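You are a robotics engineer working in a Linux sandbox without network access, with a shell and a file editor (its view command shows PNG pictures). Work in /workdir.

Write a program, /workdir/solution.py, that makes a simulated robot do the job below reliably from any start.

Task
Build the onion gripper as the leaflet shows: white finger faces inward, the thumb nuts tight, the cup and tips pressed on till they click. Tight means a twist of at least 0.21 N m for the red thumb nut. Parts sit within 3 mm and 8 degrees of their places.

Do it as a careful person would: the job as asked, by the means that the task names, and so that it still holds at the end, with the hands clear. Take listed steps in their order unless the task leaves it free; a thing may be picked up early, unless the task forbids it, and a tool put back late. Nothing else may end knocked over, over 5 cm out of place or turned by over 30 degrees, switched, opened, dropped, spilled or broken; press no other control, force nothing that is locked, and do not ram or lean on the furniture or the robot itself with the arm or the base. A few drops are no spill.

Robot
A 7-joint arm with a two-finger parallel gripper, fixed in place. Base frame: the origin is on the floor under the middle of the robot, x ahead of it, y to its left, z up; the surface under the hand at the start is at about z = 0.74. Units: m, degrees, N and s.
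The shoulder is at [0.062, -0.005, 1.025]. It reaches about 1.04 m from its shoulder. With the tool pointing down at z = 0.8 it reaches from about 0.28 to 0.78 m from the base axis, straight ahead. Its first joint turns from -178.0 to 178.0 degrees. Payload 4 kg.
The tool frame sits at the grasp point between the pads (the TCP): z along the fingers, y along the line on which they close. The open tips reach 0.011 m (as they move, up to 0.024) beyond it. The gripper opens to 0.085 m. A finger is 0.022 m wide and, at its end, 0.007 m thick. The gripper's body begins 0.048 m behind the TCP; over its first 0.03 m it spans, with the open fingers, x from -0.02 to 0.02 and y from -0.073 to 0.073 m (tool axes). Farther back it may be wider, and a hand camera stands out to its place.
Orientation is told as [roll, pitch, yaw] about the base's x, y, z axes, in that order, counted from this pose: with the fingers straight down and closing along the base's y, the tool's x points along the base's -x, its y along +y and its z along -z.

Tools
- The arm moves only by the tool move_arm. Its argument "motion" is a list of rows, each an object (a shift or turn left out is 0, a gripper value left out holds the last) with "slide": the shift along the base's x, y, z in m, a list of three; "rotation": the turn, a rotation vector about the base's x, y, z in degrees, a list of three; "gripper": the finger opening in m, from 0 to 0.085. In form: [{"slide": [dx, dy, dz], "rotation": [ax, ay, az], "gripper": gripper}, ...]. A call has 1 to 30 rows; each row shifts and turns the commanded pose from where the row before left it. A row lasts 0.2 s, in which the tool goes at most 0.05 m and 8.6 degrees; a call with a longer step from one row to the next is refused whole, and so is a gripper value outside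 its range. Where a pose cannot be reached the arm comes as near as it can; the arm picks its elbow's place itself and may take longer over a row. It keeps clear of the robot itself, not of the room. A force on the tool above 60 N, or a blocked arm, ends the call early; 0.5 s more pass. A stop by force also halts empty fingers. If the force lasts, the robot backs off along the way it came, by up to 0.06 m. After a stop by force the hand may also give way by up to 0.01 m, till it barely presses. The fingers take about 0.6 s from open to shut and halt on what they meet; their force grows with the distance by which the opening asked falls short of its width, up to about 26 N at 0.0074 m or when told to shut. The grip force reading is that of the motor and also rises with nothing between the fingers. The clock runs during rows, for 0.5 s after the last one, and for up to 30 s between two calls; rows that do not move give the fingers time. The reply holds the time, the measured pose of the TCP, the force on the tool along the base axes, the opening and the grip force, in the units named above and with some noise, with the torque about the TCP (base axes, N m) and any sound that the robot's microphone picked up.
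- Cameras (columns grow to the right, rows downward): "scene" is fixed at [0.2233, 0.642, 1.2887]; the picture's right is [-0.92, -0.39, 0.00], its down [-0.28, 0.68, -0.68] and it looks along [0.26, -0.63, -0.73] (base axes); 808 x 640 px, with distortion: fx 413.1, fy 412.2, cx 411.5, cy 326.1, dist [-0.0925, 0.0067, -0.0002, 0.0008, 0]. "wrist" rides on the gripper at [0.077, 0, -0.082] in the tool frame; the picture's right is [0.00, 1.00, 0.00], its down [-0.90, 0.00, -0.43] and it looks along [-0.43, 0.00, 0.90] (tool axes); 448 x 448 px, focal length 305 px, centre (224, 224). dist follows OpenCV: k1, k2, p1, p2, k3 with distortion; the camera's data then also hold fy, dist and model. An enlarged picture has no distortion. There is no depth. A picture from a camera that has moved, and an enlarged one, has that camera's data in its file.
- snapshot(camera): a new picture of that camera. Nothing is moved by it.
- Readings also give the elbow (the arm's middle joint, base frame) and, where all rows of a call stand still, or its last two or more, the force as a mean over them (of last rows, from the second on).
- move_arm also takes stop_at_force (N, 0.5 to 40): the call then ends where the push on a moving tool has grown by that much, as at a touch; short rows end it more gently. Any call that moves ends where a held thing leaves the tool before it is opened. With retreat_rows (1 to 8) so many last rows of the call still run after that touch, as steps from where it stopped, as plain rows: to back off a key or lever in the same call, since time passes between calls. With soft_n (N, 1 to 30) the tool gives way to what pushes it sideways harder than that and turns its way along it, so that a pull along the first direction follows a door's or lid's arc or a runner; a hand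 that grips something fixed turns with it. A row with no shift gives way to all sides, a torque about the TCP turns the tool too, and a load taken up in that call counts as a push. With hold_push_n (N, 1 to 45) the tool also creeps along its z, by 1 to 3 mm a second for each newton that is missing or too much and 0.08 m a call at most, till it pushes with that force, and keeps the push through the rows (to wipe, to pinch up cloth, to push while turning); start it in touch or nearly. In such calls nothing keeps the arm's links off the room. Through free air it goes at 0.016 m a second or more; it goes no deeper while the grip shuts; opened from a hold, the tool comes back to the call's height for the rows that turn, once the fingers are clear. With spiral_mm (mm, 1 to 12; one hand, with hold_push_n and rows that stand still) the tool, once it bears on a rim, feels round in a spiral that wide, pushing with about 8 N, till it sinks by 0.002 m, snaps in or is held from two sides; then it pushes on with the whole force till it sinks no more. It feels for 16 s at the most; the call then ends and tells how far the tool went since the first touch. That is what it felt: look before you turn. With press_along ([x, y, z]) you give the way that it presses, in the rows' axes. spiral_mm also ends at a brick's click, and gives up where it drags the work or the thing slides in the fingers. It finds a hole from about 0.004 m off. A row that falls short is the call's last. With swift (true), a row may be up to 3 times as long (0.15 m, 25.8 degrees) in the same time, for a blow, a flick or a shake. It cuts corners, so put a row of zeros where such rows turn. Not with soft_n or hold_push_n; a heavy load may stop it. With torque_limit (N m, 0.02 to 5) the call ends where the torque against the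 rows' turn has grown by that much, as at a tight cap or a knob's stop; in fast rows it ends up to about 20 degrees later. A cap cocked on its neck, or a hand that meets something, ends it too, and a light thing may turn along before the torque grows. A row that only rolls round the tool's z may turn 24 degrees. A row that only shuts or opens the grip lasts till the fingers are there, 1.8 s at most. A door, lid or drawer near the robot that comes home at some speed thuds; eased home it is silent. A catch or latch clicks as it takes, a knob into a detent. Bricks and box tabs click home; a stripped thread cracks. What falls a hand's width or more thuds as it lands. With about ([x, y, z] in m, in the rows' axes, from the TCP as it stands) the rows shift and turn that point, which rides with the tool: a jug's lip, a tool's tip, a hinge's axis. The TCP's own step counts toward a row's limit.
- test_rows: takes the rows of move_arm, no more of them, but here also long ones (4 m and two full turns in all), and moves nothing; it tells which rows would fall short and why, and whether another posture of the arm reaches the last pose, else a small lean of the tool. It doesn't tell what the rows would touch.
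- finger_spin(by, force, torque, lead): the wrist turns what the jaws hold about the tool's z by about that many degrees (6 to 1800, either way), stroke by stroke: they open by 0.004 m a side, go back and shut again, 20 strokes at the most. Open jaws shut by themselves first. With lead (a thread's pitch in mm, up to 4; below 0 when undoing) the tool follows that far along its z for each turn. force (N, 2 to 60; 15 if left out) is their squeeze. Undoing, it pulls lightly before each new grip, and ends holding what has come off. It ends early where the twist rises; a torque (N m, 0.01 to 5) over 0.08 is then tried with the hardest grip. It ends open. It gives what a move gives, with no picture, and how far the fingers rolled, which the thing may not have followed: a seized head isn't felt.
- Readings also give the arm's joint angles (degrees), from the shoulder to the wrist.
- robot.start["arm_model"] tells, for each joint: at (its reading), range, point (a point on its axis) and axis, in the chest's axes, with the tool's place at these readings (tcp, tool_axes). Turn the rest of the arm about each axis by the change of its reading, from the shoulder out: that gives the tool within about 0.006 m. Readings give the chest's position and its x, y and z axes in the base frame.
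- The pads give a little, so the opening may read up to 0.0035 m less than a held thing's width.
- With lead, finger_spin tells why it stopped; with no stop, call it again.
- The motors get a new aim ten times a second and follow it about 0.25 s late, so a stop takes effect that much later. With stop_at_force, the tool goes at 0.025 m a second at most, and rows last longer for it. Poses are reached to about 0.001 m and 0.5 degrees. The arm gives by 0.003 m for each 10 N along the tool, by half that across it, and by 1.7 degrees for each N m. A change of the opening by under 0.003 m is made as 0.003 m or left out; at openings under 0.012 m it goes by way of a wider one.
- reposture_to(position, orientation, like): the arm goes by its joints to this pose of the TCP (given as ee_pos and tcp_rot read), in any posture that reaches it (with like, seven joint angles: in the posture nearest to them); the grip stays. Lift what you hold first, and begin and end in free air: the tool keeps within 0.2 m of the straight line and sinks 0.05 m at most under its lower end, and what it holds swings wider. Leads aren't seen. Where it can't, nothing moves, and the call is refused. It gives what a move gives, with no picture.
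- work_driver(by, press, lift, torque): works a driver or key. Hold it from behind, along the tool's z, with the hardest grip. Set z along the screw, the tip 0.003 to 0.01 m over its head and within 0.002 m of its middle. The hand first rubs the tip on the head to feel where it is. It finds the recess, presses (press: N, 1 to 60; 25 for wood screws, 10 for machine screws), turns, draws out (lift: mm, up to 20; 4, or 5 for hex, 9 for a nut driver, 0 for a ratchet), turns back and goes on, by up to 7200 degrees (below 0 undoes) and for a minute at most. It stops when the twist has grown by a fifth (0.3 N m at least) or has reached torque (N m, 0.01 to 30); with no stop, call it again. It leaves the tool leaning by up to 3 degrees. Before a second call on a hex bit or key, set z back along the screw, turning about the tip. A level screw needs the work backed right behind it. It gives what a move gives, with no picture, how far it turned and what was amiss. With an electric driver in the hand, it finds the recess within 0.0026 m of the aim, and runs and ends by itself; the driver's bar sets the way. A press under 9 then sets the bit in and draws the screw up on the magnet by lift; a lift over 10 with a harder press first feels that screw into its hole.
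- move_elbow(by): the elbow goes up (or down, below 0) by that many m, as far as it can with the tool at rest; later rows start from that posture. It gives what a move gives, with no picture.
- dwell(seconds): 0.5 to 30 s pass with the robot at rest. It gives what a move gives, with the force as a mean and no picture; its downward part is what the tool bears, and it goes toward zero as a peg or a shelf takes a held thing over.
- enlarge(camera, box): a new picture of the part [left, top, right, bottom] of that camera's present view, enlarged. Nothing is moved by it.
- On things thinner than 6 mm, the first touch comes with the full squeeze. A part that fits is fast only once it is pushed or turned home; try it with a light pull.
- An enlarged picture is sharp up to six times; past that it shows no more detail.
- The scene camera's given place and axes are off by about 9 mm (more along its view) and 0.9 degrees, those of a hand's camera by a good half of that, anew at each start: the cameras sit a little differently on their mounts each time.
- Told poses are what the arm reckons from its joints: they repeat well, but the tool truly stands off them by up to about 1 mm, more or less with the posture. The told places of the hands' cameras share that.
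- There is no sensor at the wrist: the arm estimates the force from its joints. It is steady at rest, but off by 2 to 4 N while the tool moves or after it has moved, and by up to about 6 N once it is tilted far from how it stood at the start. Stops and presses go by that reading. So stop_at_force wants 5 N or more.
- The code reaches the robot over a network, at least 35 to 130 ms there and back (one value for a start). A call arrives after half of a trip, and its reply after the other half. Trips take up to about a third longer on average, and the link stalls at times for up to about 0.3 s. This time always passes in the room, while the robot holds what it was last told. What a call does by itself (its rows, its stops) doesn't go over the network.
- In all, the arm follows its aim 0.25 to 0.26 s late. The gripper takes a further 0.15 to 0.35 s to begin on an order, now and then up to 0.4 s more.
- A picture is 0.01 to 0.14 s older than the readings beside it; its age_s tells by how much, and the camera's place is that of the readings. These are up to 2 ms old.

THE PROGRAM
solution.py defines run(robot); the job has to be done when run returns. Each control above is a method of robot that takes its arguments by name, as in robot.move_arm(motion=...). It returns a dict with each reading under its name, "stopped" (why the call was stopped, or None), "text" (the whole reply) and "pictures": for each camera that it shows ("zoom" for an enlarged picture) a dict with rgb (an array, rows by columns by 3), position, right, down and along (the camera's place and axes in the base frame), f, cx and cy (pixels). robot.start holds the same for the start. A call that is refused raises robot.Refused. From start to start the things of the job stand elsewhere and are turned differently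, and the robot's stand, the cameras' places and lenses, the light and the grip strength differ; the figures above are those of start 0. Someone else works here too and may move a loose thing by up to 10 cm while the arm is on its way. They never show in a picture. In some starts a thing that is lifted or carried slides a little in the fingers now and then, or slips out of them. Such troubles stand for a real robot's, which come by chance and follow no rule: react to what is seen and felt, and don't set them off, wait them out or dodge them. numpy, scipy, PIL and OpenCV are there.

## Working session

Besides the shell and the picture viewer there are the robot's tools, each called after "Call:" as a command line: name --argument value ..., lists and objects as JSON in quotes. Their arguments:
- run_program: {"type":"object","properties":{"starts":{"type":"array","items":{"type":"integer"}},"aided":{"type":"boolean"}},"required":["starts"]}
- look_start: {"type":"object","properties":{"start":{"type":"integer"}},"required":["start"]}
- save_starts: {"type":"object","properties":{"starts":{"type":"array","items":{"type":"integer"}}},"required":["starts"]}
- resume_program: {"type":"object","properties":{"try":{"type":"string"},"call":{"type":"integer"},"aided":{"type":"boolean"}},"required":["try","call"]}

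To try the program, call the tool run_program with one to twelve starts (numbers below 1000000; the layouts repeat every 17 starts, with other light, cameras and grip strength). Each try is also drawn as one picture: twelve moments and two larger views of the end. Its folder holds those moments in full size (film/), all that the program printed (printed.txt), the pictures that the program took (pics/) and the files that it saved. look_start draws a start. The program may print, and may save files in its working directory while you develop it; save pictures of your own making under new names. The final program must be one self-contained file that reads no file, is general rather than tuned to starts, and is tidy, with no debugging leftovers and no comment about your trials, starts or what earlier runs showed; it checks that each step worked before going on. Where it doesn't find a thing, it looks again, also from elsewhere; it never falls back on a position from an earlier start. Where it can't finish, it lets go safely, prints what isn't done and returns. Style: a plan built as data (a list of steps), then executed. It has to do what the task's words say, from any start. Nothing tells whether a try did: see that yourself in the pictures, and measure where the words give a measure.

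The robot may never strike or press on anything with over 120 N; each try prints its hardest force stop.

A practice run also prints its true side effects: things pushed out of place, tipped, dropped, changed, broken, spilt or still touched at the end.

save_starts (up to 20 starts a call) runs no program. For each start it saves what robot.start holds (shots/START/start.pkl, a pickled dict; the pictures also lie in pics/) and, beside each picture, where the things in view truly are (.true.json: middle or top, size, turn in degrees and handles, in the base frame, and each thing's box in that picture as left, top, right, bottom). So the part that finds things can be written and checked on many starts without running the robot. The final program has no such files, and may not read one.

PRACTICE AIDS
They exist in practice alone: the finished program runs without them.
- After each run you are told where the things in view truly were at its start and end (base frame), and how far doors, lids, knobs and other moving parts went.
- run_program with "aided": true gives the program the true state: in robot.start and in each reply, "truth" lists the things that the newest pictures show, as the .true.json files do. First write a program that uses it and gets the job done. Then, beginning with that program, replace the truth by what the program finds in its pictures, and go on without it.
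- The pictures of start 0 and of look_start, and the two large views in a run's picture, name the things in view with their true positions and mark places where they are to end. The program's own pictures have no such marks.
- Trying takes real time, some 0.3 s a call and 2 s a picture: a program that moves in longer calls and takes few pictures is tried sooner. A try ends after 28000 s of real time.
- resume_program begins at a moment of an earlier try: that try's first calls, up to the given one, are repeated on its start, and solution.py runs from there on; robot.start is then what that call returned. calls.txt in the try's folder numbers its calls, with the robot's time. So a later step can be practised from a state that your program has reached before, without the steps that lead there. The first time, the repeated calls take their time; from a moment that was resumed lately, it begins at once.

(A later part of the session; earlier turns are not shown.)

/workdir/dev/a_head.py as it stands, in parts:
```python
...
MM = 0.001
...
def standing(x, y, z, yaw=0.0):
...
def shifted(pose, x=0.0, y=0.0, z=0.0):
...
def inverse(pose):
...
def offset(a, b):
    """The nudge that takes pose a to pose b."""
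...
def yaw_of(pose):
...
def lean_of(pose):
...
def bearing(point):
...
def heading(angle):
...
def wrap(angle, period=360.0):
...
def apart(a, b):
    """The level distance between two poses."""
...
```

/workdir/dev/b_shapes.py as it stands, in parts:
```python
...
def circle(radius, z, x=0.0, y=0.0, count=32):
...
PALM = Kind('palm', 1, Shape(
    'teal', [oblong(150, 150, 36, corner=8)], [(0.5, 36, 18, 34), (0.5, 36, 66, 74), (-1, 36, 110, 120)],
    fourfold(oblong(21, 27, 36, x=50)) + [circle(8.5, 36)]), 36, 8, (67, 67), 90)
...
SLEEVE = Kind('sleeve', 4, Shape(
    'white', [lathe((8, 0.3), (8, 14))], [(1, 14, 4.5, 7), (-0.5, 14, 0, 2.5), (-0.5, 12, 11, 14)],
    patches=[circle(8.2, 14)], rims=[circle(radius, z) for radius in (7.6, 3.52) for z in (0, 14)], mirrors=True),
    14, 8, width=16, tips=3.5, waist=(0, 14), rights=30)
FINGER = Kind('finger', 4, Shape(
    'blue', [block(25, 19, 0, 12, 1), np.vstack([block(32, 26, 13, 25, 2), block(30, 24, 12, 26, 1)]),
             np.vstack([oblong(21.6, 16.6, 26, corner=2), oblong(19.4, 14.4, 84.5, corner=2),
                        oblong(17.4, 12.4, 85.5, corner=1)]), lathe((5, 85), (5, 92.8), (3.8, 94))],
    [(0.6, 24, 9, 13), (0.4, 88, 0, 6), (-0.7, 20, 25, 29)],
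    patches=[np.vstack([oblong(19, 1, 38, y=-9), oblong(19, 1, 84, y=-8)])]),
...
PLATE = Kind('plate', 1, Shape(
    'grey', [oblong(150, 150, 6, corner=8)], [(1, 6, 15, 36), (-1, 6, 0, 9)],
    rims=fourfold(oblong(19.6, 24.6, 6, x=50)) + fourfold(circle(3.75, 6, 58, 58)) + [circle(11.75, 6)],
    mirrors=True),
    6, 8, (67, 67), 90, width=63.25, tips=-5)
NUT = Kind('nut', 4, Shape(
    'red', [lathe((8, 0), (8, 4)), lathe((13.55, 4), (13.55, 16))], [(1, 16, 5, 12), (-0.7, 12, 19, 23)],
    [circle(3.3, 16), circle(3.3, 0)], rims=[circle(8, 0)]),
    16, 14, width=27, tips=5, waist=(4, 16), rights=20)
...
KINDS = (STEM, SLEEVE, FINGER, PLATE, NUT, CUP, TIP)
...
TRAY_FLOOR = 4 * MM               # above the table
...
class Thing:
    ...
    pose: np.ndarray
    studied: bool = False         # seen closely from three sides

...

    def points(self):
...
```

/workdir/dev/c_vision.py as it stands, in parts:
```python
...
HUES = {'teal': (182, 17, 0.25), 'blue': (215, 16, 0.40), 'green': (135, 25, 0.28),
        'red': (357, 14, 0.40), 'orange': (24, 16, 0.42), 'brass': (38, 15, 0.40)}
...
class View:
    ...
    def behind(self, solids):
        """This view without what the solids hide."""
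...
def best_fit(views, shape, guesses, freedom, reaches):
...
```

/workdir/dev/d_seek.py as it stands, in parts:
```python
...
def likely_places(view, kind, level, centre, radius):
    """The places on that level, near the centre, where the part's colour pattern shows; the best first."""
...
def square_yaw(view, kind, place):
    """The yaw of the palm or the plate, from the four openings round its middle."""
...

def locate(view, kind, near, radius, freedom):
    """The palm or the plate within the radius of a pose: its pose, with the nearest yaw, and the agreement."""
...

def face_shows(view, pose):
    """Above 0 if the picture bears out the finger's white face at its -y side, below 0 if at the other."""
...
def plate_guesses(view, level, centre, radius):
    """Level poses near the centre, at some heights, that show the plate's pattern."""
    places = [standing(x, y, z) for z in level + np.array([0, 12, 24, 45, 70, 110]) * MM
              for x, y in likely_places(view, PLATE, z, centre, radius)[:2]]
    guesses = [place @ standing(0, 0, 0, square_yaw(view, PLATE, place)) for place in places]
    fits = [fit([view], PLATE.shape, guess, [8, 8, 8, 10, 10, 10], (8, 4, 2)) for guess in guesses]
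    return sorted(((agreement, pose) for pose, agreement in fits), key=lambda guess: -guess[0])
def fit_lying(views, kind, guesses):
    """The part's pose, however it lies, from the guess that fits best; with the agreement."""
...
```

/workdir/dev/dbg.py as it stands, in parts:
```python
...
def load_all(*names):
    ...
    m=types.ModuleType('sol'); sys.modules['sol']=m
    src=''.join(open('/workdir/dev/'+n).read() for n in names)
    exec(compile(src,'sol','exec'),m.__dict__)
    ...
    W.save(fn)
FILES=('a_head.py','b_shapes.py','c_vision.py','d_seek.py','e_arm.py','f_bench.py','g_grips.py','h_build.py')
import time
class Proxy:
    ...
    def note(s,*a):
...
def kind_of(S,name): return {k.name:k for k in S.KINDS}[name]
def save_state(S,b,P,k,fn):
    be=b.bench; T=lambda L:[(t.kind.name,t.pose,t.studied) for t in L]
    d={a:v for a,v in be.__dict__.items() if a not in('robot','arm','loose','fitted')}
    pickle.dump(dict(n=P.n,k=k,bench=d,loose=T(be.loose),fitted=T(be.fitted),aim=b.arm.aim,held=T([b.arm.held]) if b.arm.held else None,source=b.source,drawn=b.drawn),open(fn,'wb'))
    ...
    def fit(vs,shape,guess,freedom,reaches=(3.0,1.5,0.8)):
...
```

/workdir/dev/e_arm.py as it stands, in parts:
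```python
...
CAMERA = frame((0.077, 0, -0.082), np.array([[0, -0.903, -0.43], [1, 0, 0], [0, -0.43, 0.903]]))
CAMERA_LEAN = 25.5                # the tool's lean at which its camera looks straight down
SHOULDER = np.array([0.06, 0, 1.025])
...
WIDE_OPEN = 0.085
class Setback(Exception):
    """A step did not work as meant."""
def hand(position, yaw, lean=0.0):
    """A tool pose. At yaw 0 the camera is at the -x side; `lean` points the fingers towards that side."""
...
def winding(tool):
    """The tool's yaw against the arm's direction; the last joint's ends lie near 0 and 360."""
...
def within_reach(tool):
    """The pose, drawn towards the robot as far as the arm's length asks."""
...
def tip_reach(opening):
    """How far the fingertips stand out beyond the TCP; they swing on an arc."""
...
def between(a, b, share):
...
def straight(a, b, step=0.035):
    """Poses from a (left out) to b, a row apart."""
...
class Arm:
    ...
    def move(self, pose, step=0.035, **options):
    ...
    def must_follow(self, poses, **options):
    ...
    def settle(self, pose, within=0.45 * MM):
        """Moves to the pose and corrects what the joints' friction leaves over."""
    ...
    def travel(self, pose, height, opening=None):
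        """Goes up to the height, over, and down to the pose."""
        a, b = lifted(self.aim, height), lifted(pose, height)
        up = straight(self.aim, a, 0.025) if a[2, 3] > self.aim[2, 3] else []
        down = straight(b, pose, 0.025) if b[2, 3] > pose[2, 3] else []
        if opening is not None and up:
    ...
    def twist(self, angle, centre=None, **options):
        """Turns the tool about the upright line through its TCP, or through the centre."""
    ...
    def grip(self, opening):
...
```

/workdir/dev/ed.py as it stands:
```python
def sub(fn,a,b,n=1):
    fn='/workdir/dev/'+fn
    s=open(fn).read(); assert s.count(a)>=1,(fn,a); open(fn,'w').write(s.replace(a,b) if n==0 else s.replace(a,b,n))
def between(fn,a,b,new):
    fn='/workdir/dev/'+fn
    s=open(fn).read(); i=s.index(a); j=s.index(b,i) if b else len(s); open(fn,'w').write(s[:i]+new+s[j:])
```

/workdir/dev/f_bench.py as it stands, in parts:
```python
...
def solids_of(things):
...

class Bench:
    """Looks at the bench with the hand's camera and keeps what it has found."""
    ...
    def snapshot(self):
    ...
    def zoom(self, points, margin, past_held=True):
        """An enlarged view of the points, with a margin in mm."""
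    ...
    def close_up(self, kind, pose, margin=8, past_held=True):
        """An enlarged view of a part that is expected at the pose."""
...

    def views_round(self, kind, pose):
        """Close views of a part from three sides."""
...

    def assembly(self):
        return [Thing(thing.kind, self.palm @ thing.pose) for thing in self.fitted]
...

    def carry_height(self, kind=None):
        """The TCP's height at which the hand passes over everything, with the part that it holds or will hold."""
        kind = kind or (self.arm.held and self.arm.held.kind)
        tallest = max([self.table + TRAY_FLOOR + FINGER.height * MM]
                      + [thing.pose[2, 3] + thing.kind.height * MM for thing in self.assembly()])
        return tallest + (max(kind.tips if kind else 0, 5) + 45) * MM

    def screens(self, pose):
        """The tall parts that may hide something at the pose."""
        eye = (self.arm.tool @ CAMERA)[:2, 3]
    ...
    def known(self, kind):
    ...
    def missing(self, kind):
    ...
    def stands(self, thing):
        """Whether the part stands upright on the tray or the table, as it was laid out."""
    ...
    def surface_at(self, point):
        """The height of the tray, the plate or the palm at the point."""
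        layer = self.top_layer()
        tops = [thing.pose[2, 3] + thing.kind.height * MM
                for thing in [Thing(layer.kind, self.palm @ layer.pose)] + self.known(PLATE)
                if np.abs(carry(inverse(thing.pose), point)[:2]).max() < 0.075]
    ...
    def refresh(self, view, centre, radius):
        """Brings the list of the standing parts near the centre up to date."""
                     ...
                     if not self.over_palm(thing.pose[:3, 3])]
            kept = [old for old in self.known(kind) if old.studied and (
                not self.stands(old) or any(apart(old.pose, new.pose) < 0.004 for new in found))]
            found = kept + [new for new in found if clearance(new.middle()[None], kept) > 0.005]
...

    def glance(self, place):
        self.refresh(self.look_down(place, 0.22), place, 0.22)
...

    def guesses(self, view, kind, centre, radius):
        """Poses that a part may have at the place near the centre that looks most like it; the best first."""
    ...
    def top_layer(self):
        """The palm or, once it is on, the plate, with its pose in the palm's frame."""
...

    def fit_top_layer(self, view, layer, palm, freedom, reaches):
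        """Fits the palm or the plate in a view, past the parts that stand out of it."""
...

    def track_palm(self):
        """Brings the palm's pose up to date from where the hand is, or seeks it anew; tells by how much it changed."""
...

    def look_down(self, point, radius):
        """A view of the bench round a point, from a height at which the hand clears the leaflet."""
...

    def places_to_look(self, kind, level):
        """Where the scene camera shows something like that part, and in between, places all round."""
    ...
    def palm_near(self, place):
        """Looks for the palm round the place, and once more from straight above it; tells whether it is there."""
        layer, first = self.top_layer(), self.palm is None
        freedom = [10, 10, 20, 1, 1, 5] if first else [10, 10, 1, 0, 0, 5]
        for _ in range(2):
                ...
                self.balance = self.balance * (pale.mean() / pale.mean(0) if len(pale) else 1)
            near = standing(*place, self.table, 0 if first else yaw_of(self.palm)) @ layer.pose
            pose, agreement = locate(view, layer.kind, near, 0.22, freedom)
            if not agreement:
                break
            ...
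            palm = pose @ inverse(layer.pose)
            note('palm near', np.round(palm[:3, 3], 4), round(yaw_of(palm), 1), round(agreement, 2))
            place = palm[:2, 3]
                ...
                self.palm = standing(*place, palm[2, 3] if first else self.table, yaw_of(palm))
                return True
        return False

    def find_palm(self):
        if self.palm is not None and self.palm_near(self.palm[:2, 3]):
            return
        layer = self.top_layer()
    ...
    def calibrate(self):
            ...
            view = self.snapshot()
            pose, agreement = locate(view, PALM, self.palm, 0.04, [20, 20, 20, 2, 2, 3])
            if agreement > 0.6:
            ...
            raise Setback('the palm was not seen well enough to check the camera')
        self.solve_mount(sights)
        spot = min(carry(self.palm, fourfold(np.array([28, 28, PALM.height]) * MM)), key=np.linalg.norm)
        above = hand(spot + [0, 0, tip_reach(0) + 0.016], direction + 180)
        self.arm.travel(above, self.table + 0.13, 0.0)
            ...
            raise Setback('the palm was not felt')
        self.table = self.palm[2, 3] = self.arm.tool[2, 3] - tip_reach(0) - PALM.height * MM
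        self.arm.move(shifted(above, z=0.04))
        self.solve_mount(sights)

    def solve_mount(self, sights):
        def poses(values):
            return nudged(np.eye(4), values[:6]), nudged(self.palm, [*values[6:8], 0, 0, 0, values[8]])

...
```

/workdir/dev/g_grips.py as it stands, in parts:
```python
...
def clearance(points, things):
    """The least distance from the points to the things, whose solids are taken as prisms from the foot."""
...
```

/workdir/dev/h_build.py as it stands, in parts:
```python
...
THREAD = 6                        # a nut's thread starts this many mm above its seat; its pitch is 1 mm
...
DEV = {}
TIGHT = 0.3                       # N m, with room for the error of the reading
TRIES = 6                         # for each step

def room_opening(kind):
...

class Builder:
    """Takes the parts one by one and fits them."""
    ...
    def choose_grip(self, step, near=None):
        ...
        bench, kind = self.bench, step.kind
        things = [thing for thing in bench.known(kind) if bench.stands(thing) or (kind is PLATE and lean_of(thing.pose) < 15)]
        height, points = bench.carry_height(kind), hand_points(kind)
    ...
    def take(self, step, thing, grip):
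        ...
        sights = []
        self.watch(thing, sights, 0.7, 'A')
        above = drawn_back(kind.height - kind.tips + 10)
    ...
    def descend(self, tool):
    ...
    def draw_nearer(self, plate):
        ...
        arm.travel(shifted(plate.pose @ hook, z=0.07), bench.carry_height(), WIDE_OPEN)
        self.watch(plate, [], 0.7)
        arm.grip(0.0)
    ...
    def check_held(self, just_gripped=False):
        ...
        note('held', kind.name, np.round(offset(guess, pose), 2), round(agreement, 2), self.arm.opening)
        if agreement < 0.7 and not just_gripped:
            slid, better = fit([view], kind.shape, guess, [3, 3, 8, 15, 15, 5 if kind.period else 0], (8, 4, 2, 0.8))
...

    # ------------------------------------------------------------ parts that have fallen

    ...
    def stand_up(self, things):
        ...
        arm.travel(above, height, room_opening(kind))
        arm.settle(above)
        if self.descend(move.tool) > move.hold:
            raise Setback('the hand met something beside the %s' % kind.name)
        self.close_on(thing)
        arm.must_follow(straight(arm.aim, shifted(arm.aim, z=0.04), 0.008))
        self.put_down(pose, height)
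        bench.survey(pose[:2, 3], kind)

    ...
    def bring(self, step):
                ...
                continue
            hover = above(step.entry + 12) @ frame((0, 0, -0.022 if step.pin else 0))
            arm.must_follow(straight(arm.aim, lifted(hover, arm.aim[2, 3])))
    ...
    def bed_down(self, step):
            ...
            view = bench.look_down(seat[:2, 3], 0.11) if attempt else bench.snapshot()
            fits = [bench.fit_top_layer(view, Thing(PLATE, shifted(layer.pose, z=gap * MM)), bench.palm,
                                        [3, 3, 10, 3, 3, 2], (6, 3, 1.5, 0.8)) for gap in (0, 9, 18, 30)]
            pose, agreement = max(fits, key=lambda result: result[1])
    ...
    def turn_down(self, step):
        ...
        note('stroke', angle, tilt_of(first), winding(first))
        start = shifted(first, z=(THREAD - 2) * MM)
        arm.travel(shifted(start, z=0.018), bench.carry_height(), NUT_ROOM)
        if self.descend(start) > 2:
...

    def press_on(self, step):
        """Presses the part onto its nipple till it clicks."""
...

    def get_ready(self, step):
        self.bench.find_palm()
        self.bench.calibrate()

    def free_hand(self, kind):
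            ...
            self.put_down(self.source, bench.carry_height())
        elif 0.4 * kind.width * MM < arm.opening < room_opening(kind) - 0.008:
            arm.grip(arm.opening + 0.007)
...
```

```bash
cd /workdir/dev; cat > /tmp/e.py <<'E'
import sys; sys.path.insert(0,'/workdir/dev')
from ed import *
# travel
sub('e_arm.py','''        """Goes up to the height, over, and down to the pose."""
''','''        """Goes up to the height at least, over, and down to the pose."""
        height = max(height, self.aim[2, 3], pose[2, 3])
''')
sub('e_arm.py','''        up = straight(self.aim, a, 0.025) if a[2, 3] > self.aim[2, 3] else []
        down = straight(b, pose, 0.025) if b[2, 3] > pose[2, 3] else []''','''        up = straight(self.aim, a, 0.025) if height > self.aim[2, 3] else []
        down = straight(b, pose, 0.025) if height > pose[2, 3] else []''')
# seek
between('d_seek.py','def locate(','def face_shows','''def square_guesses(view, kind, near, radius):
    """Poses that the palm or the plate may have within the radius of a pose, each with the yaw nearest to that."""
    places = [standing(x, y, near[2, 3]) for x, y in likely_places(view, kind, near[2, 3], near[:2, 3], radius)[:3]]
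    return [place @ standing(0, 0, 0, yaw_of(near) + wrap(square_yaw(view, kind, place) - yaw_of(near), 90))
            for place in places]


''')
between('d_seek.py','    places = [standing(x, y, z) for z in level','    fits = [fit([view], PLATE','''    guesses = [guess for height in (0, 12, 24, 45, 70, 95, 120)
               for guess in square_guesses(view, PLATE, standing(*centre, level + height * MM), radius)]
''')
sub('b_shapes.py','    studied: bool = False         # seen closely from three sides','    studied: list = ()            # close views of it from three sides, if it has had them')
# bench
between('f_bench.py','    def views_round','    def assembly','''    def go_above(self, point, aside=0.0, back=0.03):
        """Brings the camera over a point, looking down from a height at which the hand clears the leaflet."""
        eye = np.array([*point[:2], self.table + 0.4])
        if self.palm is not None:
            away = (eye - self.palm[:3, 3]) * [1, 1, 0]
            eye -= away * max(0.0, 1 - 0.38 / max(np.linalg.norm(away), 0.01))
        direction = bearing(eye - SHOULDER)
        tool = hand((0, 0, 0), direction + 180, CAMERA_LEAN)
        tool[:3, 3] = eye + aside * heading(direction + 90) - back * heading(direction) - (tool @ CAMERA)[:3, 3]
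        self.arm.travel(within_reach(tool), self.carry_height(), None if self.arm.held else WIDE_OPEN)

    def look_down(self, point, radius, aside=0.0):
        """A view of the bench round a point."""
        self.go_above(point, aside)
        return self.zoom(circle(radius / MM, 0) + [*point[:2], self.table], 25)

    def views_round(self, kind, pose):
        """Enlarged views of a part from three sides."""
        views = []
        for aside, back in ((0.14, 0.0), (0.0, 0.14), (-0.14, 0.0)):
            self.go_above(Thing(kind, pose).middle(), aside, back)
            views.append(self.close_up(kind, pose, 16).behind(self.screens(pose)))
        return views

''')
between('f_bench.py','    def look_down(self, point, radius):','    def places_to_look','')
between('f_bench.py','    def carry_height','    def screens','''    def carry_height(self, kind=None):
        """The TCP's height at which the hand passes over everything, with the part that it holds or will hold."""
        arm = self.arm
        tallest = max([self.table + TRAY_FLOOR + FINGER.height * MM]
                      + [thing.points()[:, 2].max() for thing in self.loose + self.assembly()])
        hang = -(arm.held.points() @ arm.tool[2, :3]).min() if arm.held else 0
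        return tallest + max(hang, tip_reach(0) + (max(kind.tips, 5) if kind else 5) * MM) + 0.022

''')
between('f_bench.py','    def glance(self','    def guesses(self','''    def glance(self, place, radius=0.22):
        """Looks for standing parts from two sides, so that drawings of them drop out; returns the last view."""
        before = self.loose
        self.refresh(self.look_down(place, radius, 0.05), place, radius)
        first, view = self.loose, self.look_down(place, radius, -0.05)
        self.refresh(view, place, radius)
        self.loose = [thing for thing in self.loose if among(thing, before) or (thing not in first and among(thing, first))]
        return view

    def survey(self, place, kind, radius=0.16):
        """Looks anew at all that stands or lies round a place where something has happened to a part of that kind."""
        self.loose = before = [thing for thing in self.loose
                               if self.stands(thing) or np.linalg.norm(thing.middle()[:2] - place) > radius - 0.02]
        view = self.glance(place, radius)
        disturbed = {kind} | {old.kind for old in before if not among(old, self.loose)}
        self.loose = [thing for thing in self.loose if thing.kind not in disturbed or among(thing, before)]
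        for sort in sorted(KINDS, key=lambda sort: sort is not kind):
            blanks = []
            while (len(self.known(sort)) < self.missing(sort) and len(blanks) < 3
                   and (sort in disturbed or sort.shape.colour in HUES)):
                others = [thing for thing in self.loose + self.assembly() if thing.kind is not PLATE or sort is SLEEVE]
                guesses = self.guesses(view.behind(solids_of(others + blanks)), sort, place, radius)
                if not guesses:
                    break
                views = self.views_round(sort, guesses[0])
                pose, agreement = fit_lying(views, sort, guesses)
                thing = Thing(sort, pose, views)
                note('studied', sort.name, np.round(thing.middle() / MM, 1), 'lean', round(lean_of(pose)), round(bearing(pose[:3, 2])), round(agreement, 2))
                if agreement > 0.55 and clearance(thing.middle()[None], others) > 0:
                    self.loose.append(thing)
                else:
                    blanks.append(Thing(sort, guesses[0]))

''')
sub('f_bench.py','''class Bench:''','''def among(thing, others):
    """Whether a part of that kind is at the same place among the others."""
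    return any(other.kind is thing.kind and apart(other.pose, thing.pose) < 0.005 for other in others)


class Bench:''')
sub('f_bench.py','''            kept = [old for old in self.known(kind) if old.studied and (
                not self.stands(old) or any(apart(old.pose, new.pose) < 0.004 for new in found))]''','''            kept = [old for old in self.known(kind) if old.studied and (not self.stands(old) or among(old, found))]''')
between('f_bench.py','    def fit_top_layer','    def track_palm','''    def fit_top_layer(self, view, palm, freedom, reaches, lift=0.0):
        """Fits the palm or the plate in a view, past the parts that stand out of it."""
        layer = self.top_layer()
        guess = shifted(palm @ layer.pose, z=lift)
        floor = guess[2, 3] + layer.kind.height * MM
        solids = solids_of(Thing(thing.kind, palm @ thing.pose) for thing in self.fitted if thing.kind is not PLATE)
        solids = [np.maximum(solid, [-9, -9, floor]) for solid in solids if solid[:, 2].max() > floor]
        return fit([view.behind(solids)], layer.kind.shape, guess, freedom, reaches)

    def locate_palm(self, view, near, radius, freedom):
        """The palm's pose within the radius of that one, and the agreement."""
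        layer, fits = self.top_layer(), []
        for guess in [near @ layer.pose] + square_guesses(view, layer.kind, near @ layer.pose, radius):
            fits.append(self.fit_top_layer(view, guess @ inverse(layer.pose), freedom, (8, 4, 2, 1)))
            if fits[-1][1] > 0.85:
                break
        pose, agreement = max(fits, key=lambda result: result[1])
        return pose @ inverse(layer.pose), agreement

''')
sub('f_bench.py','''        layer = self.top_layer()
        pose, agreement = self.fit_top_layer(self.snapshot(), layer, self.palm, [5, 5, 1, 0, 0, 3], (4, 2, 1))
        palm = pose @ inverse(layer.pose)''','''        pose, agreement = self.fit_top_layer(self.snapshot(), self.palm, [5, 5, 1, 0, 0, 3], (4, 2, 1))
        palm = pose @ inverse(self.top_layer().pose)''')
between('f_bench.py','''            near = standing(*place, self.table, 0 if first''',"            note('palm near'",'''            near = standing(*place, self.table, 0 if first else yaw_of(self.palm))
            palm, agreement = self.locate_palm(view, near, 0.22, freedom)
''')
sub('f_bench.py','''        layer, first = self.top_layer(), self.palm is None
''','''        first = self.palm is None
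''')
sub('f_bench.py','''                return True
        return False

    def find_palm''','''                return True
            if agreement < 0.3:
                break
        return False

    def find_palm''')
sub('f_bench.py','pose, agreement = locate(view, PALM, self.palm, 0.04, [20, 20, 20, 2, 2, 3])','pose, agreement = self.locate_palm(view, self.palm, 0.04, [20, 20, 20, 2, 2, 3])')
between('f_bench.py',"        self.table = self.palm[2, 3] = self.arm.tool","    def solve_mount",'''        table = self.arm.tool[2, 3] - tip_reach(0) - PALM.height * MM
        self.arm.travel(shifted(above, z=0.08), 0, WIDE_OPEN)
        if self.track_palm() > 0.004:
            raise Setback('the palm has been moved')
        self.table = self.palm[2, 3] = table
        self.solve_mount(sights)

''')
sub('f_bench.py',"        self.solve_mount(sights)\n        spot =","        self.solve_mount(sights)\n        self.table = self.palm[2, 3]\n        spot =")
# builder
sub('h_build.py','''if bench.stands(thing) or (kind is PLATE and lean_of(thing.pose) < 15)]''','''if kind is PLATE or bench.stands(thing)]''')
sub('h_build.py',"self.watch(thing, sights, 0.7, 'A')","self.watch(thing, sights, 0.6, 'A')")
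sub('h_build.py',"self.watch(plate, [], 0.7)","self.watch(plate, [], 0.6)")
between('h_build.py',"        if agreement < 0.7 and not just_gripped:","    # ------------------------------------------------------------ parts that have fallen",'''        if agreement < 0.75 and not just_gripped:
            guesses = [shifted(guess, z=-slide * MM) for slide in np.arange(5, kind.height - kind.tips - 2, 5)]
            slid, better = best_fit([view], kind.shape, guesses, freedom, (4, 2, 0.8))
            note('   slid', np.round(offset(guess, slid), 2), round(better, 2))
            if better > agreement + 0.1:
                pose, agreement = slid, better
        if agreement > 0.5:
            held.pose = inverse(view.tool) @ pose
        elif not just_gripped:
            raise Setback('the %s has shifted in the hand' % kind.name)

''')
sub('h_build.py','''        arm.settle(above)
        if self.descend(move.tool) > move.hold:''','''        arm.settle(above)
        middle = thing.middle()
        thing.pose, agreement = fit([*thing.studied, bench.close_up(kind, thing.pose)], kind.shape, thing.pose, [3, 3, 3, 3, 3, 0])
        note('refit', np.round((thing.middle() - middle) / MM, 1), round(agreement, 2))
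        tool = shifted(move.tool, *(thing.middle() - middle))
        arm.settle(shifted(tool, z=above[2, 3] - tool[2, 3]))
        if self.descend(tool) > move.hold:''')
sub('h_build.py',"hover = above(step.entry + 12) @","hover = above(step.entry + 12 + max(kind.tips, 0) / 5) @")
sub('h_build.py','''            fits = [bench.fit_top_layer(view, Thing(PLATE, shifted(layer.pose, z=gap * MM)), bench.palm,
                                        [3, 3, 10, 3, 3, 2], (6, 3, 1.5, 0.8)) for gap in (0, 9, 18, 30)]''','''            fits = [bench.fit_top_layer(view, bench.palm, [3, 3, 10, 3, 3, 2], (6, 3, 1.5, 0.8), gap * MM)
                    for gap in (0, 9, 18, 30)]''')
between('h_build.py',"        start = shifted(first, z=(THREAD - 2) * MM)\n","    def press_on",'''        arm.travel(shifted(first, z=(THREAD + 16) * MM), bench.carry_height(), NUT_ROOM)
        if self.descend(shifted(first, z=(THREAD - 2) * MM)) > 2:
            raise Setback('the hand met something beside the nut')

        def go_back():
            start = shifted(first, z=max(0, THREAD - 2 - turned / 360) * MM)
            arm.grip(NUT_ROOM)
            arm.twist(winding(start) - winding(arm.aim), centre)
            arm.settle(start, 0.6 * MM)

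        def grip_anew():
            go_back()
            if arm.grip(0.0) < 0.02:
                raise Setback('the nut is not on its stud')

        def twist_after_a_step():
            arm.twist(-5, centre)
            return arm.reply['moment'][2]

        turned, free_run = 0, 360 * THREAD - 20
        while turned < (1 if DEV.get('quick') else free_run - 10):
            grip_anew()
            before, push = winding(arm.tool), {'hold_push_n': 4} if turned < 200 else {}
            arm.twist(-min(angle, free_run - turned), centre, torque_limit=0.4, **push)
            turned += max(before - winding(arm.tool), 10)
            note('turned', round(turned), np.round((arm.tool[:3, 3] - first[:3, 3]) / MM, 1), arm.opening, arm.force, arm.reply['moment'][2], (arm.stopped or '')[:20])
        go_back()
        tare = np.mean([twist_after_a_step() for _ in range(0 if DEV.get('quick') else 9)][1:] or [0])
        twists = []
        while not is_tight(twists) and not DEV.get('quick'):
            if len(twists) > 150:
                note('loose', np.round(twists, 2).tolist())
                raise Setback('the nut did not get tight')
            if len(twists) % (angle // 5) == 0:
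                grip_anew()
            twists.append(twist_after_a_step() - tare)
        note('tighten', round(tare, 2), np.round(twists, 2).tolist(), arm.opening)
        arm.grip(NUT_ROOM)
        arm.must_follow(straight(arm.aim, shifted(arm.aim, z=0.022), 0.01))
        if not DEV.get('quick') and not self.sits(NUT, seat):
            raise Setback('the nut is not down on the plate')

''')
sub('h_build.py','''TIGHT = 0.3                       # N m, with room for the error of the reading
''','''TIGHT = 0.21                      # N m
''')
sub('h_build.py','''class Builder:''','''def is_tight(twists):
    """Whether the twists read at each step of 5 degrees show a tight nut, with room for the readings' noise.

    Either the twist is far above what is asked, or it was above that and the hand has turned on by 60 degrees.
    A weak grip slips over the nut's ribs then, with the most twist that it can give.
    """
    earlier = [np.mean(twists[k:k + 3]) for k in range(len(twists) - 14)]
    return sum(twists[-2:]) / 2 > TIGHT + 0.17 or max(earlier, default=0) > TIGHT + 0.03


class Builder:''')
sub('h_build.py','''        elif 0.4 * kind.width * MM < arm.opening < room_opening(kind) - 0.008:''','''        elif 0.003 < arm.opening < room_opening(kind) - 0.008:''')
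sub('dbg.py',"(t.kind.name,t.pose,t.studied)","(t.kind.name,t.pose,t.studied if t.studied and len(L)<99 and KEEP else [])")
sub('dbg.py',"def save_state(S,b,P,k,fn):\n","def save_state(S,b,P,k,fn):\n    KEEP=fn.startswith('setback')\n")
E
python3 /tmp/e.py; grep -n "locate(" *.py | grep -v "^t[0-9]"; sed -n '/def calibrate/,$p' f_bench.py
```

```text
    def calibrate(self):
        """Finds how the camera sits on the hand, from views of the palm, and the table's height, by a touch."""
        direction = bearing(self.palm[:3, 3] - SHOULDER)
        sights = []
        for wind, lean, distance, aside in ((180, 0, 0.21, 0.06), (180, 0, 0.21, -0.06), (90, 0, 0.3, 0),
                                            (90, 0, 0.19, 0), (270, 0, 0.21, -0.05), (270, 0, 0.21, 0.05)):
            tool = hand((0, 0, 0), direction + wind, lean)
            target = carry(tool @ CAMERA, [aside, -0.25 * distance, distance])
            tool[:3, 3] = carry(self.palm, [0, 0, PALM.height * MM]) - target
            self.arm.travel(within_reach(tool), self.table + 0.145)
            view = self.snapshot()
            pose, agreement = self.locate_palm(view, self.palm, 0.04, [20, 20, 20, 2, 2, 3])
            if agreement > 0.6:
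                sights.append((view, find_edges(view, PALM.shape, pose, 1.0)))
        if len(sights) < 4:
            raise Setback('the palm was not seen well enough to check the camera')
        self.solve_mount(sights)
        self.table = self.palm[2, 3]
        spot = min(carry(self.palm, fourfold(np.array([28, 28, PALM.height]) * MM)), key=np.linalg.norm)
        above = hand(spot + [0, 0, tip_reach(0) + 0.016], direction + 180)
        self.arm.travel(above, self.table + 0.13, 0.0)
        if self.arm.move(shifted(above, z=-0.04), 0.002, stop_at_force=7):
            raise Setback('the palm was not felt')
        table = self.arm.tool[2, 3] - tip_reach(0) - PALM.height * MM
        self.arm.travel(shifted(above, z=0.08), 0, WIDE_OPEN)
        if self.track_palm() > 0.004:
            raise Setback('the palm has been moved')
        self.table = self.palm[2, 3] = table
        self.solve_mount(sights)

    def solve_mount(self, sights):
        def poses(values):
            return nudged(np.eye(4), values[:6]), nudged(self.palm, [*values[6:8], 0, 0, 0, values[8]])

        def residuals(values):
            mount, palm = poses(values)
            gaps = [soften(misfit(view, edges, palm, view.told @ mount), 0.4) for view, edges in sights]
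            return np.concatenate(gaps + [values / [2, 2, 2, 0.3, 0.3, 0.3, 30, 30, 10]])

        self.mount, self.palm = poses(least_squares(residuals, np.zeros(9), x_scale=1.0).x)
```

```bash
cd /workdir/dev; cat > /tmp/e.py <<'E'
import sys; sys.path.insert(0,'/workdir/dev')
from ed import *
sub('f_bench.py',"        self.solve_mount(sights)\n        self.table = self.palm[2, 3]\n        spot =","        self.solve_mount(sights)\n        spot =")
between('f_bench.py',"        table = self.arm.tool[2, 3] - tip","    def solve_mount",'''        self.table = self.palm[2, 3] = self.arm.tool[2, 3] - tip_reach(0) - PALM.height * MM
        self.solve_mount(sights)
        self.arm.travel(shifted(above, z=0.08), self.table, WIDE_OPEN)
        if self.track_palm() > 0.004:
            raise Setback('the palm has been moved')

''')
sub('h_build.py','''    def get_ready(self, step):
''','''    def get_ready(self, step):
        self.bench = Bench(self.arm.robot, self.arm)
''')
E
python3 /tmp/e.py; echo "{'full':1}" > cfg.txt; cp sol_dev.py ../solution.py
```

```text
(no output)
```

Call:
run_program --starts '[3,17,18,19,21,22,23,24]'

```text
start 3: the program ran to its end; ended at 1379 s after 1008 calls; force stops 0; side effects: none; picture: runs/027_start3/film.png
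truly, at the start (base frame, m): gripper palm middle [0.568, 0.239, 0.774], turned 148.0 degrees; bellows finger middle [0.385, 0.573, 0.791], turned 52.0 degrees; bellows finger middle [0.467, 0.519, 0.791], turned -134.0 degrees; bellows finger middle [0.488, 0.474, 0.791], turned -46.0 degrees; bellows finger middle [0.532, 0.43, 0.791], turned -46.0 degrees; spacer sleeve middle [0.693, 0.111, 0.751], turned -45.0 degrees; spacer sleeve middle [0.737, 0.067, 0.751], turned -45.0 degrees; spacer sleeve middle [0.792, 0.029, 0.751], turned 38.0 degrees; spacer sleeve middle [0.824, -0.021, 0.751], turned -45.0 degrees; suction stem middle [0.447, 0.613, 0.771], turned -22.0 degrees; clamp plate middle [0.846, 0.133, 0.761], turned -45.0 degrees; red thumb nut middle [0.652, 0.07, 0.752], turned -45.0 degrees; finger tip middle [0.302, 0.466, 0.756], turned -46.0 degrees; red thumb nut middle [0.696, 0.026, 0.752], turned -45.0 degrees; finger tip middle [0.373, 0.419, 0.756], turned 78.0 degrees; red thumb nut middle [0.74, -0.018, 0.752], turned -45.0 degrees
truly, at the end (base frame, m): gripper palm middle [0.568, 0.24, 0.774], turned 147.0 degrees; bellows finger middle [0.596, 0.282, 0.811], turned -33.0 degrees; bellows finger middle [0.542, 0.198, 0.811], turned 147.0 degrees; bellows finger middle [0.527, 0.267, 0.811], turned 57.0 degrees; bellows finger middle [0.61, 0.213, 0.811], turned -123.0 degrees; suction stem middle [0.569, 0.24, 0.795], turned -51.0 degrees; clamp plate middle [0.569, 0.24, 0.793], turned 58.0 degrees; red thumb nut middle [0.551, 0.32, 0.804], turned 25.0 degrees; finger tip middle [0.61, 0.213, 0.862], turned -49.0 degrees; red thumb nut middle [0.488, 0.222, 0.804], turned -62.0 degrees; finger tip middle [0.596, 0.282, 0.862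], turned -29.0 degrees; red thumb nut middle [0.649, 0.257, 0.804], turned -63.0 degrees; finger tip middle [0.542, 0.198, 0.862], turned -124.0 degrees; red thumb nut middle [0.586, 0.159, 0.804], turned 26.0 degrees; finger tip middle [0.527, 0.267, 0.862], turned 89.0 degrees; suction cup middle [0.569, 0.24, 0.833], turned -80.0 degrees
tip 2 on: the tip did not click
real 1165 cpu 52

start 17: the program ran to its end; ended at 1227 s after 924 calls; force stops 0; side effects: none; picture: runs/027_start17/film.png
truly, at the start (base frame, m): gripper palm middle [0.466, 0.235, 0.774], turned -60.0 degrees; bellows finger middle [0.314, 0.528, 0.791], turned 67.0 degrees; bellows finger middle [0.218, 0.472, 0.791], turned -65.0 degrees; bellows finger middle [0.34, 0.473, 0.791], turned -40.0 degrees; bellows finger middle [0.387, 0.433, 0.791], turned -40.0 degrees; spacer sleeve middle [0.551, 0.111, 0.751], turned -45.0 degrees; spacer sleeve middle [0.595, 0.067, 0.751], turned -45.0 degrees; spacer sleeve middle [0.622, 0.039, 0.751], turned -150.0 degrees; spacer sleeve middle [0.683, -0.021, 0.751], turned -45.0 degrees; suction stem middle [0.301, 0.589, 0.771], turned -46.0 degrees; clamp plate middle [0.705, 0.133, 0.761], turned -45.0 degrees; red thumb nut middle [0.511, 0.069, 0.752], turned -45.0 degrees; finger tip middle [0.276, 0.455, 0.756], turned 131.0 degrees; red thumb nut middle [0.554, 0.026, 0.752], turned -45.0 degrees; finger tip middle [0.194, 0.52, 0.756], turned -85.0 degrees; red thumb nut middle [0.598, -0.018, 0.752], turned -45.0 degrees
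truly, at the end (base frame, m): gripper palm middle [0.465, 0.235, 0.774], turned -60.0 degrees; bellows finger middle [0.44, 0.279, 0.811], turned 29.0 degrees; bellows finger middle [0.421, 0.21, 0.811], turned 120.0 degrees; bellows finger middle [0.49, 0.192, 0.811], turned -150.0 degrees; bellows finger middle [0.508, 0.26, 0.811], turned -60.0 degrees; suction stem middle [0.465, 0.235, 0.795], turned -91.0 degrees; clamp plate middle [0.464, 0.235, 0.793], turned -60.0 degrees; red thumb nut middle [0.544, 0.214, 0.804], turned -116.0 degrees; finger tip middle [0.421, 0.21, 0.862], turned 10.0 degrees; red thumb nut middle [0.443, 0.156, 0.804], turned -2.0 degrees; finger tip middle [0.508, 0.26, 0.862], turned -40.0 degrees; red thumb nut middle [0.487, 0.314, 0.804], turned -6.0 degrees; finger tip middle [0.44, 0.279, 0.862], turned -71.0 degrees; red thumb nut middle [0.386, 0.257, 0.804], turned -97.0 degrees; finger tip middle [0.49, 0.192, 0.862], turned -70.0 degrees; suction cup middle [0.465, 0.235, 0.833], turned -41.0 degrees
real 1049 cpu 45

start 18: the program ran to its end; ended at 1191 s after 912 calls; force stops 0; side effects: none; picture: runs/027_start18/film.png
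truly, at the start (base frame, m): gripper palm middle [0.458, 0.256, 0.774], turned -164.0 degrees; bellows finger middle [0.291, 0.625, 0.791], turned 50.0 degrees; bellows finger middle [0.318, 0.543, 0.791], turned 146.0 degrees; bellows finger middle [0.386, 0.505, 0.791], turned -45.0 degrees; bellows finger middle [0.43, 0.461, 0.791], turned -45.0 degrees; spacer sleeve middle [0.587, 0.146, 0.751], turned -45.0 degrees; spacer sleeve middle [0.631, 0.102, 0.751], turned -45.0 degrees; spacer sleeve middle [0.65, 0.066, 0.751], turned -71.0 degrees; spacer sleeve middle [0.718, 0.014, 0.751], turned -45.0 degrees; suction stem middle [0.237, 0.524, 0.775], turned -102.0 degrees; clamp plate middle [0.74, 0.168, 0.761], turned -45.0 degrees; red thumb nut middle [0.546, 0.105, 0.752], turned -45.0 degrees; finger tip middle [0.326, 0.484, 0.756], turned -156.0 degrees; red thumb nut middle [0.59, 0.061, 0.752], turned -45.0 degrees; finger tip middle [0.217, 0.462, 0.756], turned -78.0 degrees; red thumb nut middle [0.634, 0.017, 0.752], turned -45.0 degrees
truly, at the end (base frame, m): gripper palm middle [0.457, 0.257, 0.774], turned -164.0 degrees; bellows finger middle [0.504, 0.271, 0.811], turned -74.0 degrees; bellows finger middle [0.443, 0.305, 0.811], turned 16.0 degrees; bellows finger middle [0.409, 0.243, 0.811], turned 106.0 degrees; bellows finger middle [0.47, 0.209, 0.811], turned -164.0 degrees; suction stem middle [0.456, 0.256, 0.795], turned -145.0 degrees; clamp plate middle [0.457, 0.257, 0.793], turned 16.0 degrees; red thumb nut middle [0.385, 0.297, 0.804], turned -132.0 degrees; finger tip middle [0.443, 0.305, 0.862], turned 160.0 degrees; red thumb nut middle [0.528, 0.217, 0.804], turned -105.0 degrees; finger tip middle [0.409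, 0.243, 0.862], turned -48.0 degrees; red thumb nut middle [0.496, 0.329, 0.804], turned -16.0 degrees; finger tip middle [0.504, 0.271, 0.862], turned 1.0 degrees; red thumb nut middle [0.417, 0.185, 0.804], turned -16.0 degrees; finger tip middle [0.47, 0.209, 0.862], turned -89.0 degrees; suction cup middle [0.456, 0.256, 0.833], turned -60.0 degrees
real 1065 cpu 47

start 19: the program ran to its end; ended at 323 s after 216 calls; force stops 0; side effects: grip sleeve3 is still touched; picture: runs/027_start19/film.png
truly, at the start (base frame, m): gripper palm middle [0.571, 0.299, 0.774], turned 29.0 degrees; bellows finger middle [0.256, 0.5, 0.791], turned -88.0 degrees; bellows finger middle [0.435, 0.586, 0.791], turned -71.0 degrees; bellows finger middle [0.449, 0.523, 0.791], turned -43.0 degrees; bellows finger middle [0.494, 0.481, 0.791], turned -43.0 degrees; spacer sleeve middle [0.658, 0.146, 0.751], turned -45.0 degrees; spacer sleeve middle [0.701, 0.102, 0.751], turned -45.0 degrees; spacer sleeve middle [0.732, 0.042, 0.751], turned -68.0 degrees; spacer sleeve middle [0.809, -0.008, 0.751], turned 71.0 degrees; suction stem middle [0.292, 0.537, 0.775], turned 142.0 degrees; clamp plate middle [0.811, 0.168, 0.761], turned -45.0 degrees; red thumb nut middle [0.617, 0.105, 0.752], turned -45.0 degrees; finger tip middle [0.369, 0.488, 0.756], turned 48.0 degrees; red thumb nut middle [0.66, 0.061, 0.752], turned -45.0 degrees; finger tip middle [0.354, 0.583, 0.756], turned 0.0 degrees; red thumb nut middle [0.704, 0.017, 0.752], turned -45.0 degrees
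truly, at the end (base frame, m): gripper palm middle [0.572, 0.299, 0.774], turned 29.0 degrees; bellows finger middle [0.256, 0.5, 0.791], turned -88.0 degrees; bellows finger middle [0.435, 0.586, 0.791], turned -71.0 degrees; bellows finger middle [0.449, 0.523, 0.791], turned -43.0 degrees; bellows finger middle [0.494, 0.481, 0.791], turned -43.0 degrees; spacer sleeve middle [0.594, 0.378, 0.783], turned -36.0 degrees; spacer sleeve middle [0.493, 0.321, 0.783], turned -37.0 degrees; spacer sleeve middle [0.549, 0.221, 0.783], turned -71.0 degrees; spacer sleeve middle [0.737, -0.008, 0.81], turned -112.0 degrees; suction stem middle [0.571, 0.299, 0.795], turned 110.0 degrees; clamp plate middle [0.811, 0.168, 0.761], turned -45.0 degrees; red thumb nut middle [0.617, 0.105, 0.752], turned -45.0 degrees; finger tip middle [0.369, 0.488, 0.756], turned 48.0 degrees; red thumb nut middle [0.66, 0.061, 0.752], turned -45.0 degrees; finger tip middle [0.354, 0.583, 0.756], turned 0.0 degrees; red thumb nut middle [0.704, 0.017, 0.752], turned -45.0 degrees
sleeve 4 on: the sleeve did not go in
sleeve 4 on: row 1 steps farther than a row can; nothing moved
sleeve 4 on: row 1 steps farther than a row can; nothing moved
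sleeve 4 on: row 1 steps farther than a row can; nothing moved
sleeve 4 on: row 1 steps farther than a row can; nothing moved
sleeve 4 on: row 1 steps farther than a row can; nothing moved
GAVE UP at sleeve 4 on
letting go: row 1 steps farther than a row can; nothing moved
letting go: row 1 steps farther than a row can; nothing moved
letting go: row 1 steps farther than a row can; nothing moved
real 235 cpu 17

start 21: the program ran to its end; ended at 1189 s after 907 calls; force stops 0; side effects: none; picture: runs/027_start21/film.png
truly, at the start (base frame, m): gripper palm middle [0.411, 0.217, 0.774], turned -76.0 degrees; bellows finger middle [0.263, 0.557, 0.791], turned -45.0 degrees; bellows finger middle [0.336, 0.523, 0.791], turned 27.0 degrees; bellows finger middle [0.351, 0.47, 0.791], turned -45.0 degrees; bellows finger middle [0.395, 0.426, 0.791], turned -45.0 degrees; spacer sleeve middle [0.552, 0.11, 0.751], turned -45.0 degrees; spacer sleeve middle [0.595, 0.066, 0.751], turned -45.0 degrees; spacer sleeve middle [0.609, 0.023, 0.751], turned 73.0 degrees; spacer sleeve middle [0.683, -0.041, 0.751], turned 118.0 degrees; suction stem middle [0.244, 0.504, 0.775], turned -121.0 degrees; clamp plate middle [0.705, 0.132, 0.761], turned -45.0 degrees; red thumb nut middle [0.511, 0.069, 0.752], turned -45.0 degrees; finger tip middle [0.237, 0.445, 0.756], turned 94.0 degrees; red thumb nut middle [0.554, 0.025, 0.752], turned -45.0 degrees; finger tip middle [0.173, 0.479, 0.756], turned -175.0 degrees; red thumb nut middle [0.598, -0.018, 0.752], turned -45.0 degrees
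truly, at the end (base frame, m): gripper palm middle [0.411, 0.216, 0.774], turned -77.0 degrees; bellows finger middle [0.423, 0.168, 0.811], turned -167.0 degrees; bellows finger middle [0.4, 0.264, 0.811], turned 13.0 degrees; bellows finger middle [0.46, 0.227, 0.811], turned -77.0 degrees; bellows finger middle [0.363, 0.204, 0.811], turned 103.0 degrees; suction stem middle [0.411, 0.215, 0.795], turned -168.0 degrees; clamp plate middle [0.411, 0.215, 0.793], turned -77.0 degrees; red thumb nut middle [0.481, 0.173, 0.804], turned -142.0 degrees; finger tip middle [0.423, 0.168, 0.862], turned 33.0 degrees; red thumb nut middle [0.368, 0.146, 0.804], turned -16.0 degrees; finger tip middle [0.46, 0.227, 0.862], turned -147.0 degrees; red thumb nut middle [0.454, 0.286, 0.804], turned -36.0 degrees; finger tip middle [0.4, 0.264, 0.862], turned -92.0 degrees; red thumb nut middle [0.341, 0.259, 0.804], turned -113.0 degrees; finger tip middle [0.363, 0.204, 0.862], turned -2.0 degrees; suction cup middle [0.411, 0.215, 0.833], turned -46.0 degrees
real 1024 cpu 45

start 22: the program ran to its end; ended at 1316 s after 1012 calls; force stops 0; side effects: none; picture: runs/027_start22/film.png
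truly, at the start (base frame, m): gripper palm middle [0.596, 0.298, 0.774], turned -40.0 degrees; bellows finger middle [0.327, 0.565, 0.791], turned -30.0 degrees; bellows finger middle [0.416, 0.567, 0.791], turned -39.0 degrees; bellows finger middle [0.465, 0.528, 0.791], turned -39.0 degrees; bellows finger middle [0.513, 0.49, 0.791], turned -39.0 degrees; spacer sleeve middle [0.658, 0.146, 0.751], turned -45.0 degrees; spacer sleeve middle [0.701, 0.102, 0.751], turned -45.0 degrees; spacer sleeve middle [0.745, 0.058, 0.751], turned -45.0 degrees; spacer sleeve middle [0.789, 0.014, 0.751], turned -45.0 degrees; suction stem middle [0.386, 0.531, 0.775], turned -19.0 degrees; clamp plate middle [0.811, 0.168, 0.761], turned -45.0 degrees; red thumb nut middle [0.617, 0.105, 0.752], turned -45.0 degrees; finger tip middle [0.379, 0.47, 0.756], turned 77.0 degrees; red thumb nut middle [0.66, 0.061, 0.752], turned -45.0 degrees; finger tip middle [0.316, 0.497, 0.756], turned 20.0 degrees; red thumb nut middle [0.704, 0.017, 0.752], turned -45.0 degrees
truly, at the end (base frame, m): gripper palm middle [0.596, 0.298, 0.774], turned -41.0 degrees; bellows finger middle [0.564, 0.26, 0.811], turned 139.0 degrees; bellows finger middle [0.558, 0.33, 0.811], turned 50.0 degrees; bellows finger middle [0.634, 0.265, 0.811], turned -131.0 degrees; bellows finger middle [0.629, 0.336, 0.811], turned -40.0 degrees; suction stem middle [0.596, 0.297, 0.795], turned -14.0 degrees; clamp plate middle [0.596, 0.298, 0.793], turned 50.0 degrees; red thumb nut middle [0.589, 0.379, 0.804], turned -5.0 degrees; finger tip middle [0.558, 0.33, 0.862], turned 68.0 degrees; red thumb nut middle [0.602, 0.216, 0.804], turned 17.0 degrees; finger tip middle [0.629, 0.336, 0.862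], turned -80.0 degrees; red thumb nut middle [0.678, 0.304, 0.804], turned -72.0 degrees; finger tip middle [0.564, 0.26, 0.862], turned -142.0 degrees; red thumb nut middle [0.514, 0.291, 0.804], turned -72.0 degrees; finger tip middle [0.634, 0.265, 0.862], turned -33.0 degrees; suction cup middle [0.596, 0.297, 0.833], turned -79.0 degrees
sleeve 2 on: the sleeve does not stand as it seemed to
plate on: the plate slipped out of the hand
real 1136 cpu 56

start 23: the program ran to its end; ended at 1177 s after 901 calls; force stops 0; side effects: none; picture: runs/027_start23/film.png
truly, at the start (base frame, m): gripper palm middle [0.458, 0.213, 0.774], turned -56.0 degrees; bellows finger middle [0.369, 0.513, 0.791], turned 115.0 degrees; bellows finger middle [0.292, 0.534, 0.791], turned -98.0 degrees; bellows finger middle [0.413, 0.471, 0.791], turned -47.0 degrees; bellows finger middle [0.455, 0.425, 0.791], turned -47.0 degrees; spacer sleeve middle [0.623, 0.108, 0.751], turned -43.0 degrees; spacer sleeve middle [0.669, 0.065, 0.751], turned -43.0 degrees; spacer sleeve middle [0.701, 0.053, 0.751], turned 23.0 degrees; spacer sleeve middle [0.759, -0.019, 0.751], turned -43.0 degrees; suction stem middle [0.305, 0.481, 0.775], turned -47.0 degrees; clamp plate middle [0.776, 0.135, 0.761], turned -43.0 degrees; red thumb nut middle [0.584, 0.066, 0.752], turned -43.0 degrees; finger tip middle [0.253, 0.5, 0.756], turned 165.0 degrees; red thumb nut middle [0.629, 0.023, 0.752], turned -43.0 degrees; finger tip middle [0.317, 0.433, 0.756], turned 56.0 degrees; red thumb nut middle [0.674, -0.019, 0.752], turned -43.0 degrees
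truly, at the end (base frame, m): gripper palm middle [0.457, 0.213, 0.774], turned -56.0 degrees; bellows finger middle [0.43, 0.255, 0.811], turned 34.0 degrees; bellows finger middle [0.416, 0.186, 0.811], turned 124.0 degrees; bellows finger middle [0.499, 0.241, 0.811], turned -56.0 degrees; bellows finger middle [0.485, 0.172, 0.811], turned -146.0 degrees; suction stem middle [0.457, 0.213, 0.795], turned -88.0 degrees; clamp plate middle [0.458, 0.213, 0.793], turned 34.0 degrees; red thumb nut middle [0.538, 0.197, 0.804], turned -89.0 degrees; finger tip middle [0.485, 0.172, 0.862], turned 124.0 degrees; red thumb nut middle [0.441, 0.133, 0.804], turned 3.0 degrees; finger tip middle [0.499, 0.241, 0.862], turned 29.0 degrees; red thumb nut middle [0.473, 0.294, 0.804], turned 0.0 degrees; finger tip middle [0.416, 0.186, 0.862], turned -164.0 degrees; red thumb nut middle [0.377, 0.229, 0.804], turned -70.0 degrees; finger tip middle [0.43, 0.255, 0.862], turned -59.0 degrees; suction cup middle [0.457, 0.213, 0.833], turned -103.0 degrees
real 985 cpu 45

start 24: the program ran to its end; ended at 1230 s after 933 calls; force stops 0; side effects: none; picture: runs/027_start24/film.png
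truly, at the start (base frame, m): gripper palm middle [0.515, 0.166, 0.774], turned 78.0 degrees; bellows finger middle [0.366, 0.493, 0.791], turned -144.0 degrees; bellows finger middle [0.3, 0.446, 0.791], turned -59.0 degrees; bellows finger middle [0.455, 0.43, 0.791], turned -45.0 degrees; bellows finger middle [0.499, 0.386, 0.791], turned -45.0 degrees; spacer sleeve middle [0.658, 0.075, 0.751], turned -45.0 degrees; spacer sleeve middle [0.701, 0.031, 0.751], turned -45.0 degrees; spacer sleeve middle [0.745, -0.012, 0.751], turned -45.0 degrees; spacer sleeve middle [0.816, -0.066, 0.751], turned -55.0 degrees; suction stem middle [0.347, 0.406, 0.775], turned 152.0 degrees; clamp plate middle [0.811, 0.097, 0.761], turned -45.0 degrees; red thumb nut middle [0.617, 0.034, 0.752], turned -45.0 degrees; finger tip middle [0.268, 0.418, 0.756], turned -45.0 degrees; red thumb nut middle [0.66, -0.01, 0.752], turned -45.0 degrees; finger tip middle [0.296, 0.386, 0.756], turned -150.0 degrees; red thumb nut middle [0.704, -0.053, 0.752], turned -45.0 degrees
truly, at the end (base frame, m): gripper palm middle [0.514, 0.166, 0.774], turned 78.0 degrees; bellows finger middle [0.504, 0.116, 0.811], turned 168.0 degrees; bellows finger middle [0.465, 0.176, 0.811], turned 78.0 degrees; bellows finger middle [0.563, 0.155, 0.811], turned -102.0 degrees; bellows finger middle [0.525, 0.215, 0.811], turned -12.0 degrees; suction stem middle [0.514, 0.165, 0.795], turned 79.0 degrees; clamp plate middle [0.514, 0.166, 0.793], turned -12.0 degrees; red thumb nut middle [0.446, 0.121, 0.804], turned -32.0 degrees; finger tip middle [0.465, 0.176, 0.862], turned -72.0 degrees; red thumb nut middle [0.583, 0.21, 0.804], turned -45.0 degrees; finger tip middle [0.504,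 0.116, 0.862], turned 138.0 degrees; red thumb nut middle [0.47, 0.234, 0.804], turned -135.0 degrees; finger tip middle [0.563, 0.155, 0.862], turned -12.0 degrees; red thumb nut middle [0.559, 0.097, 0.804], turned -118.0 degrees; finger tip middle [0.525, 0.215, 0.862], turned -87.0 degrees; suction cup middle [0.514, 0.165, 0.833], turned -55.0 degrees
real 1031 cpu 49
```

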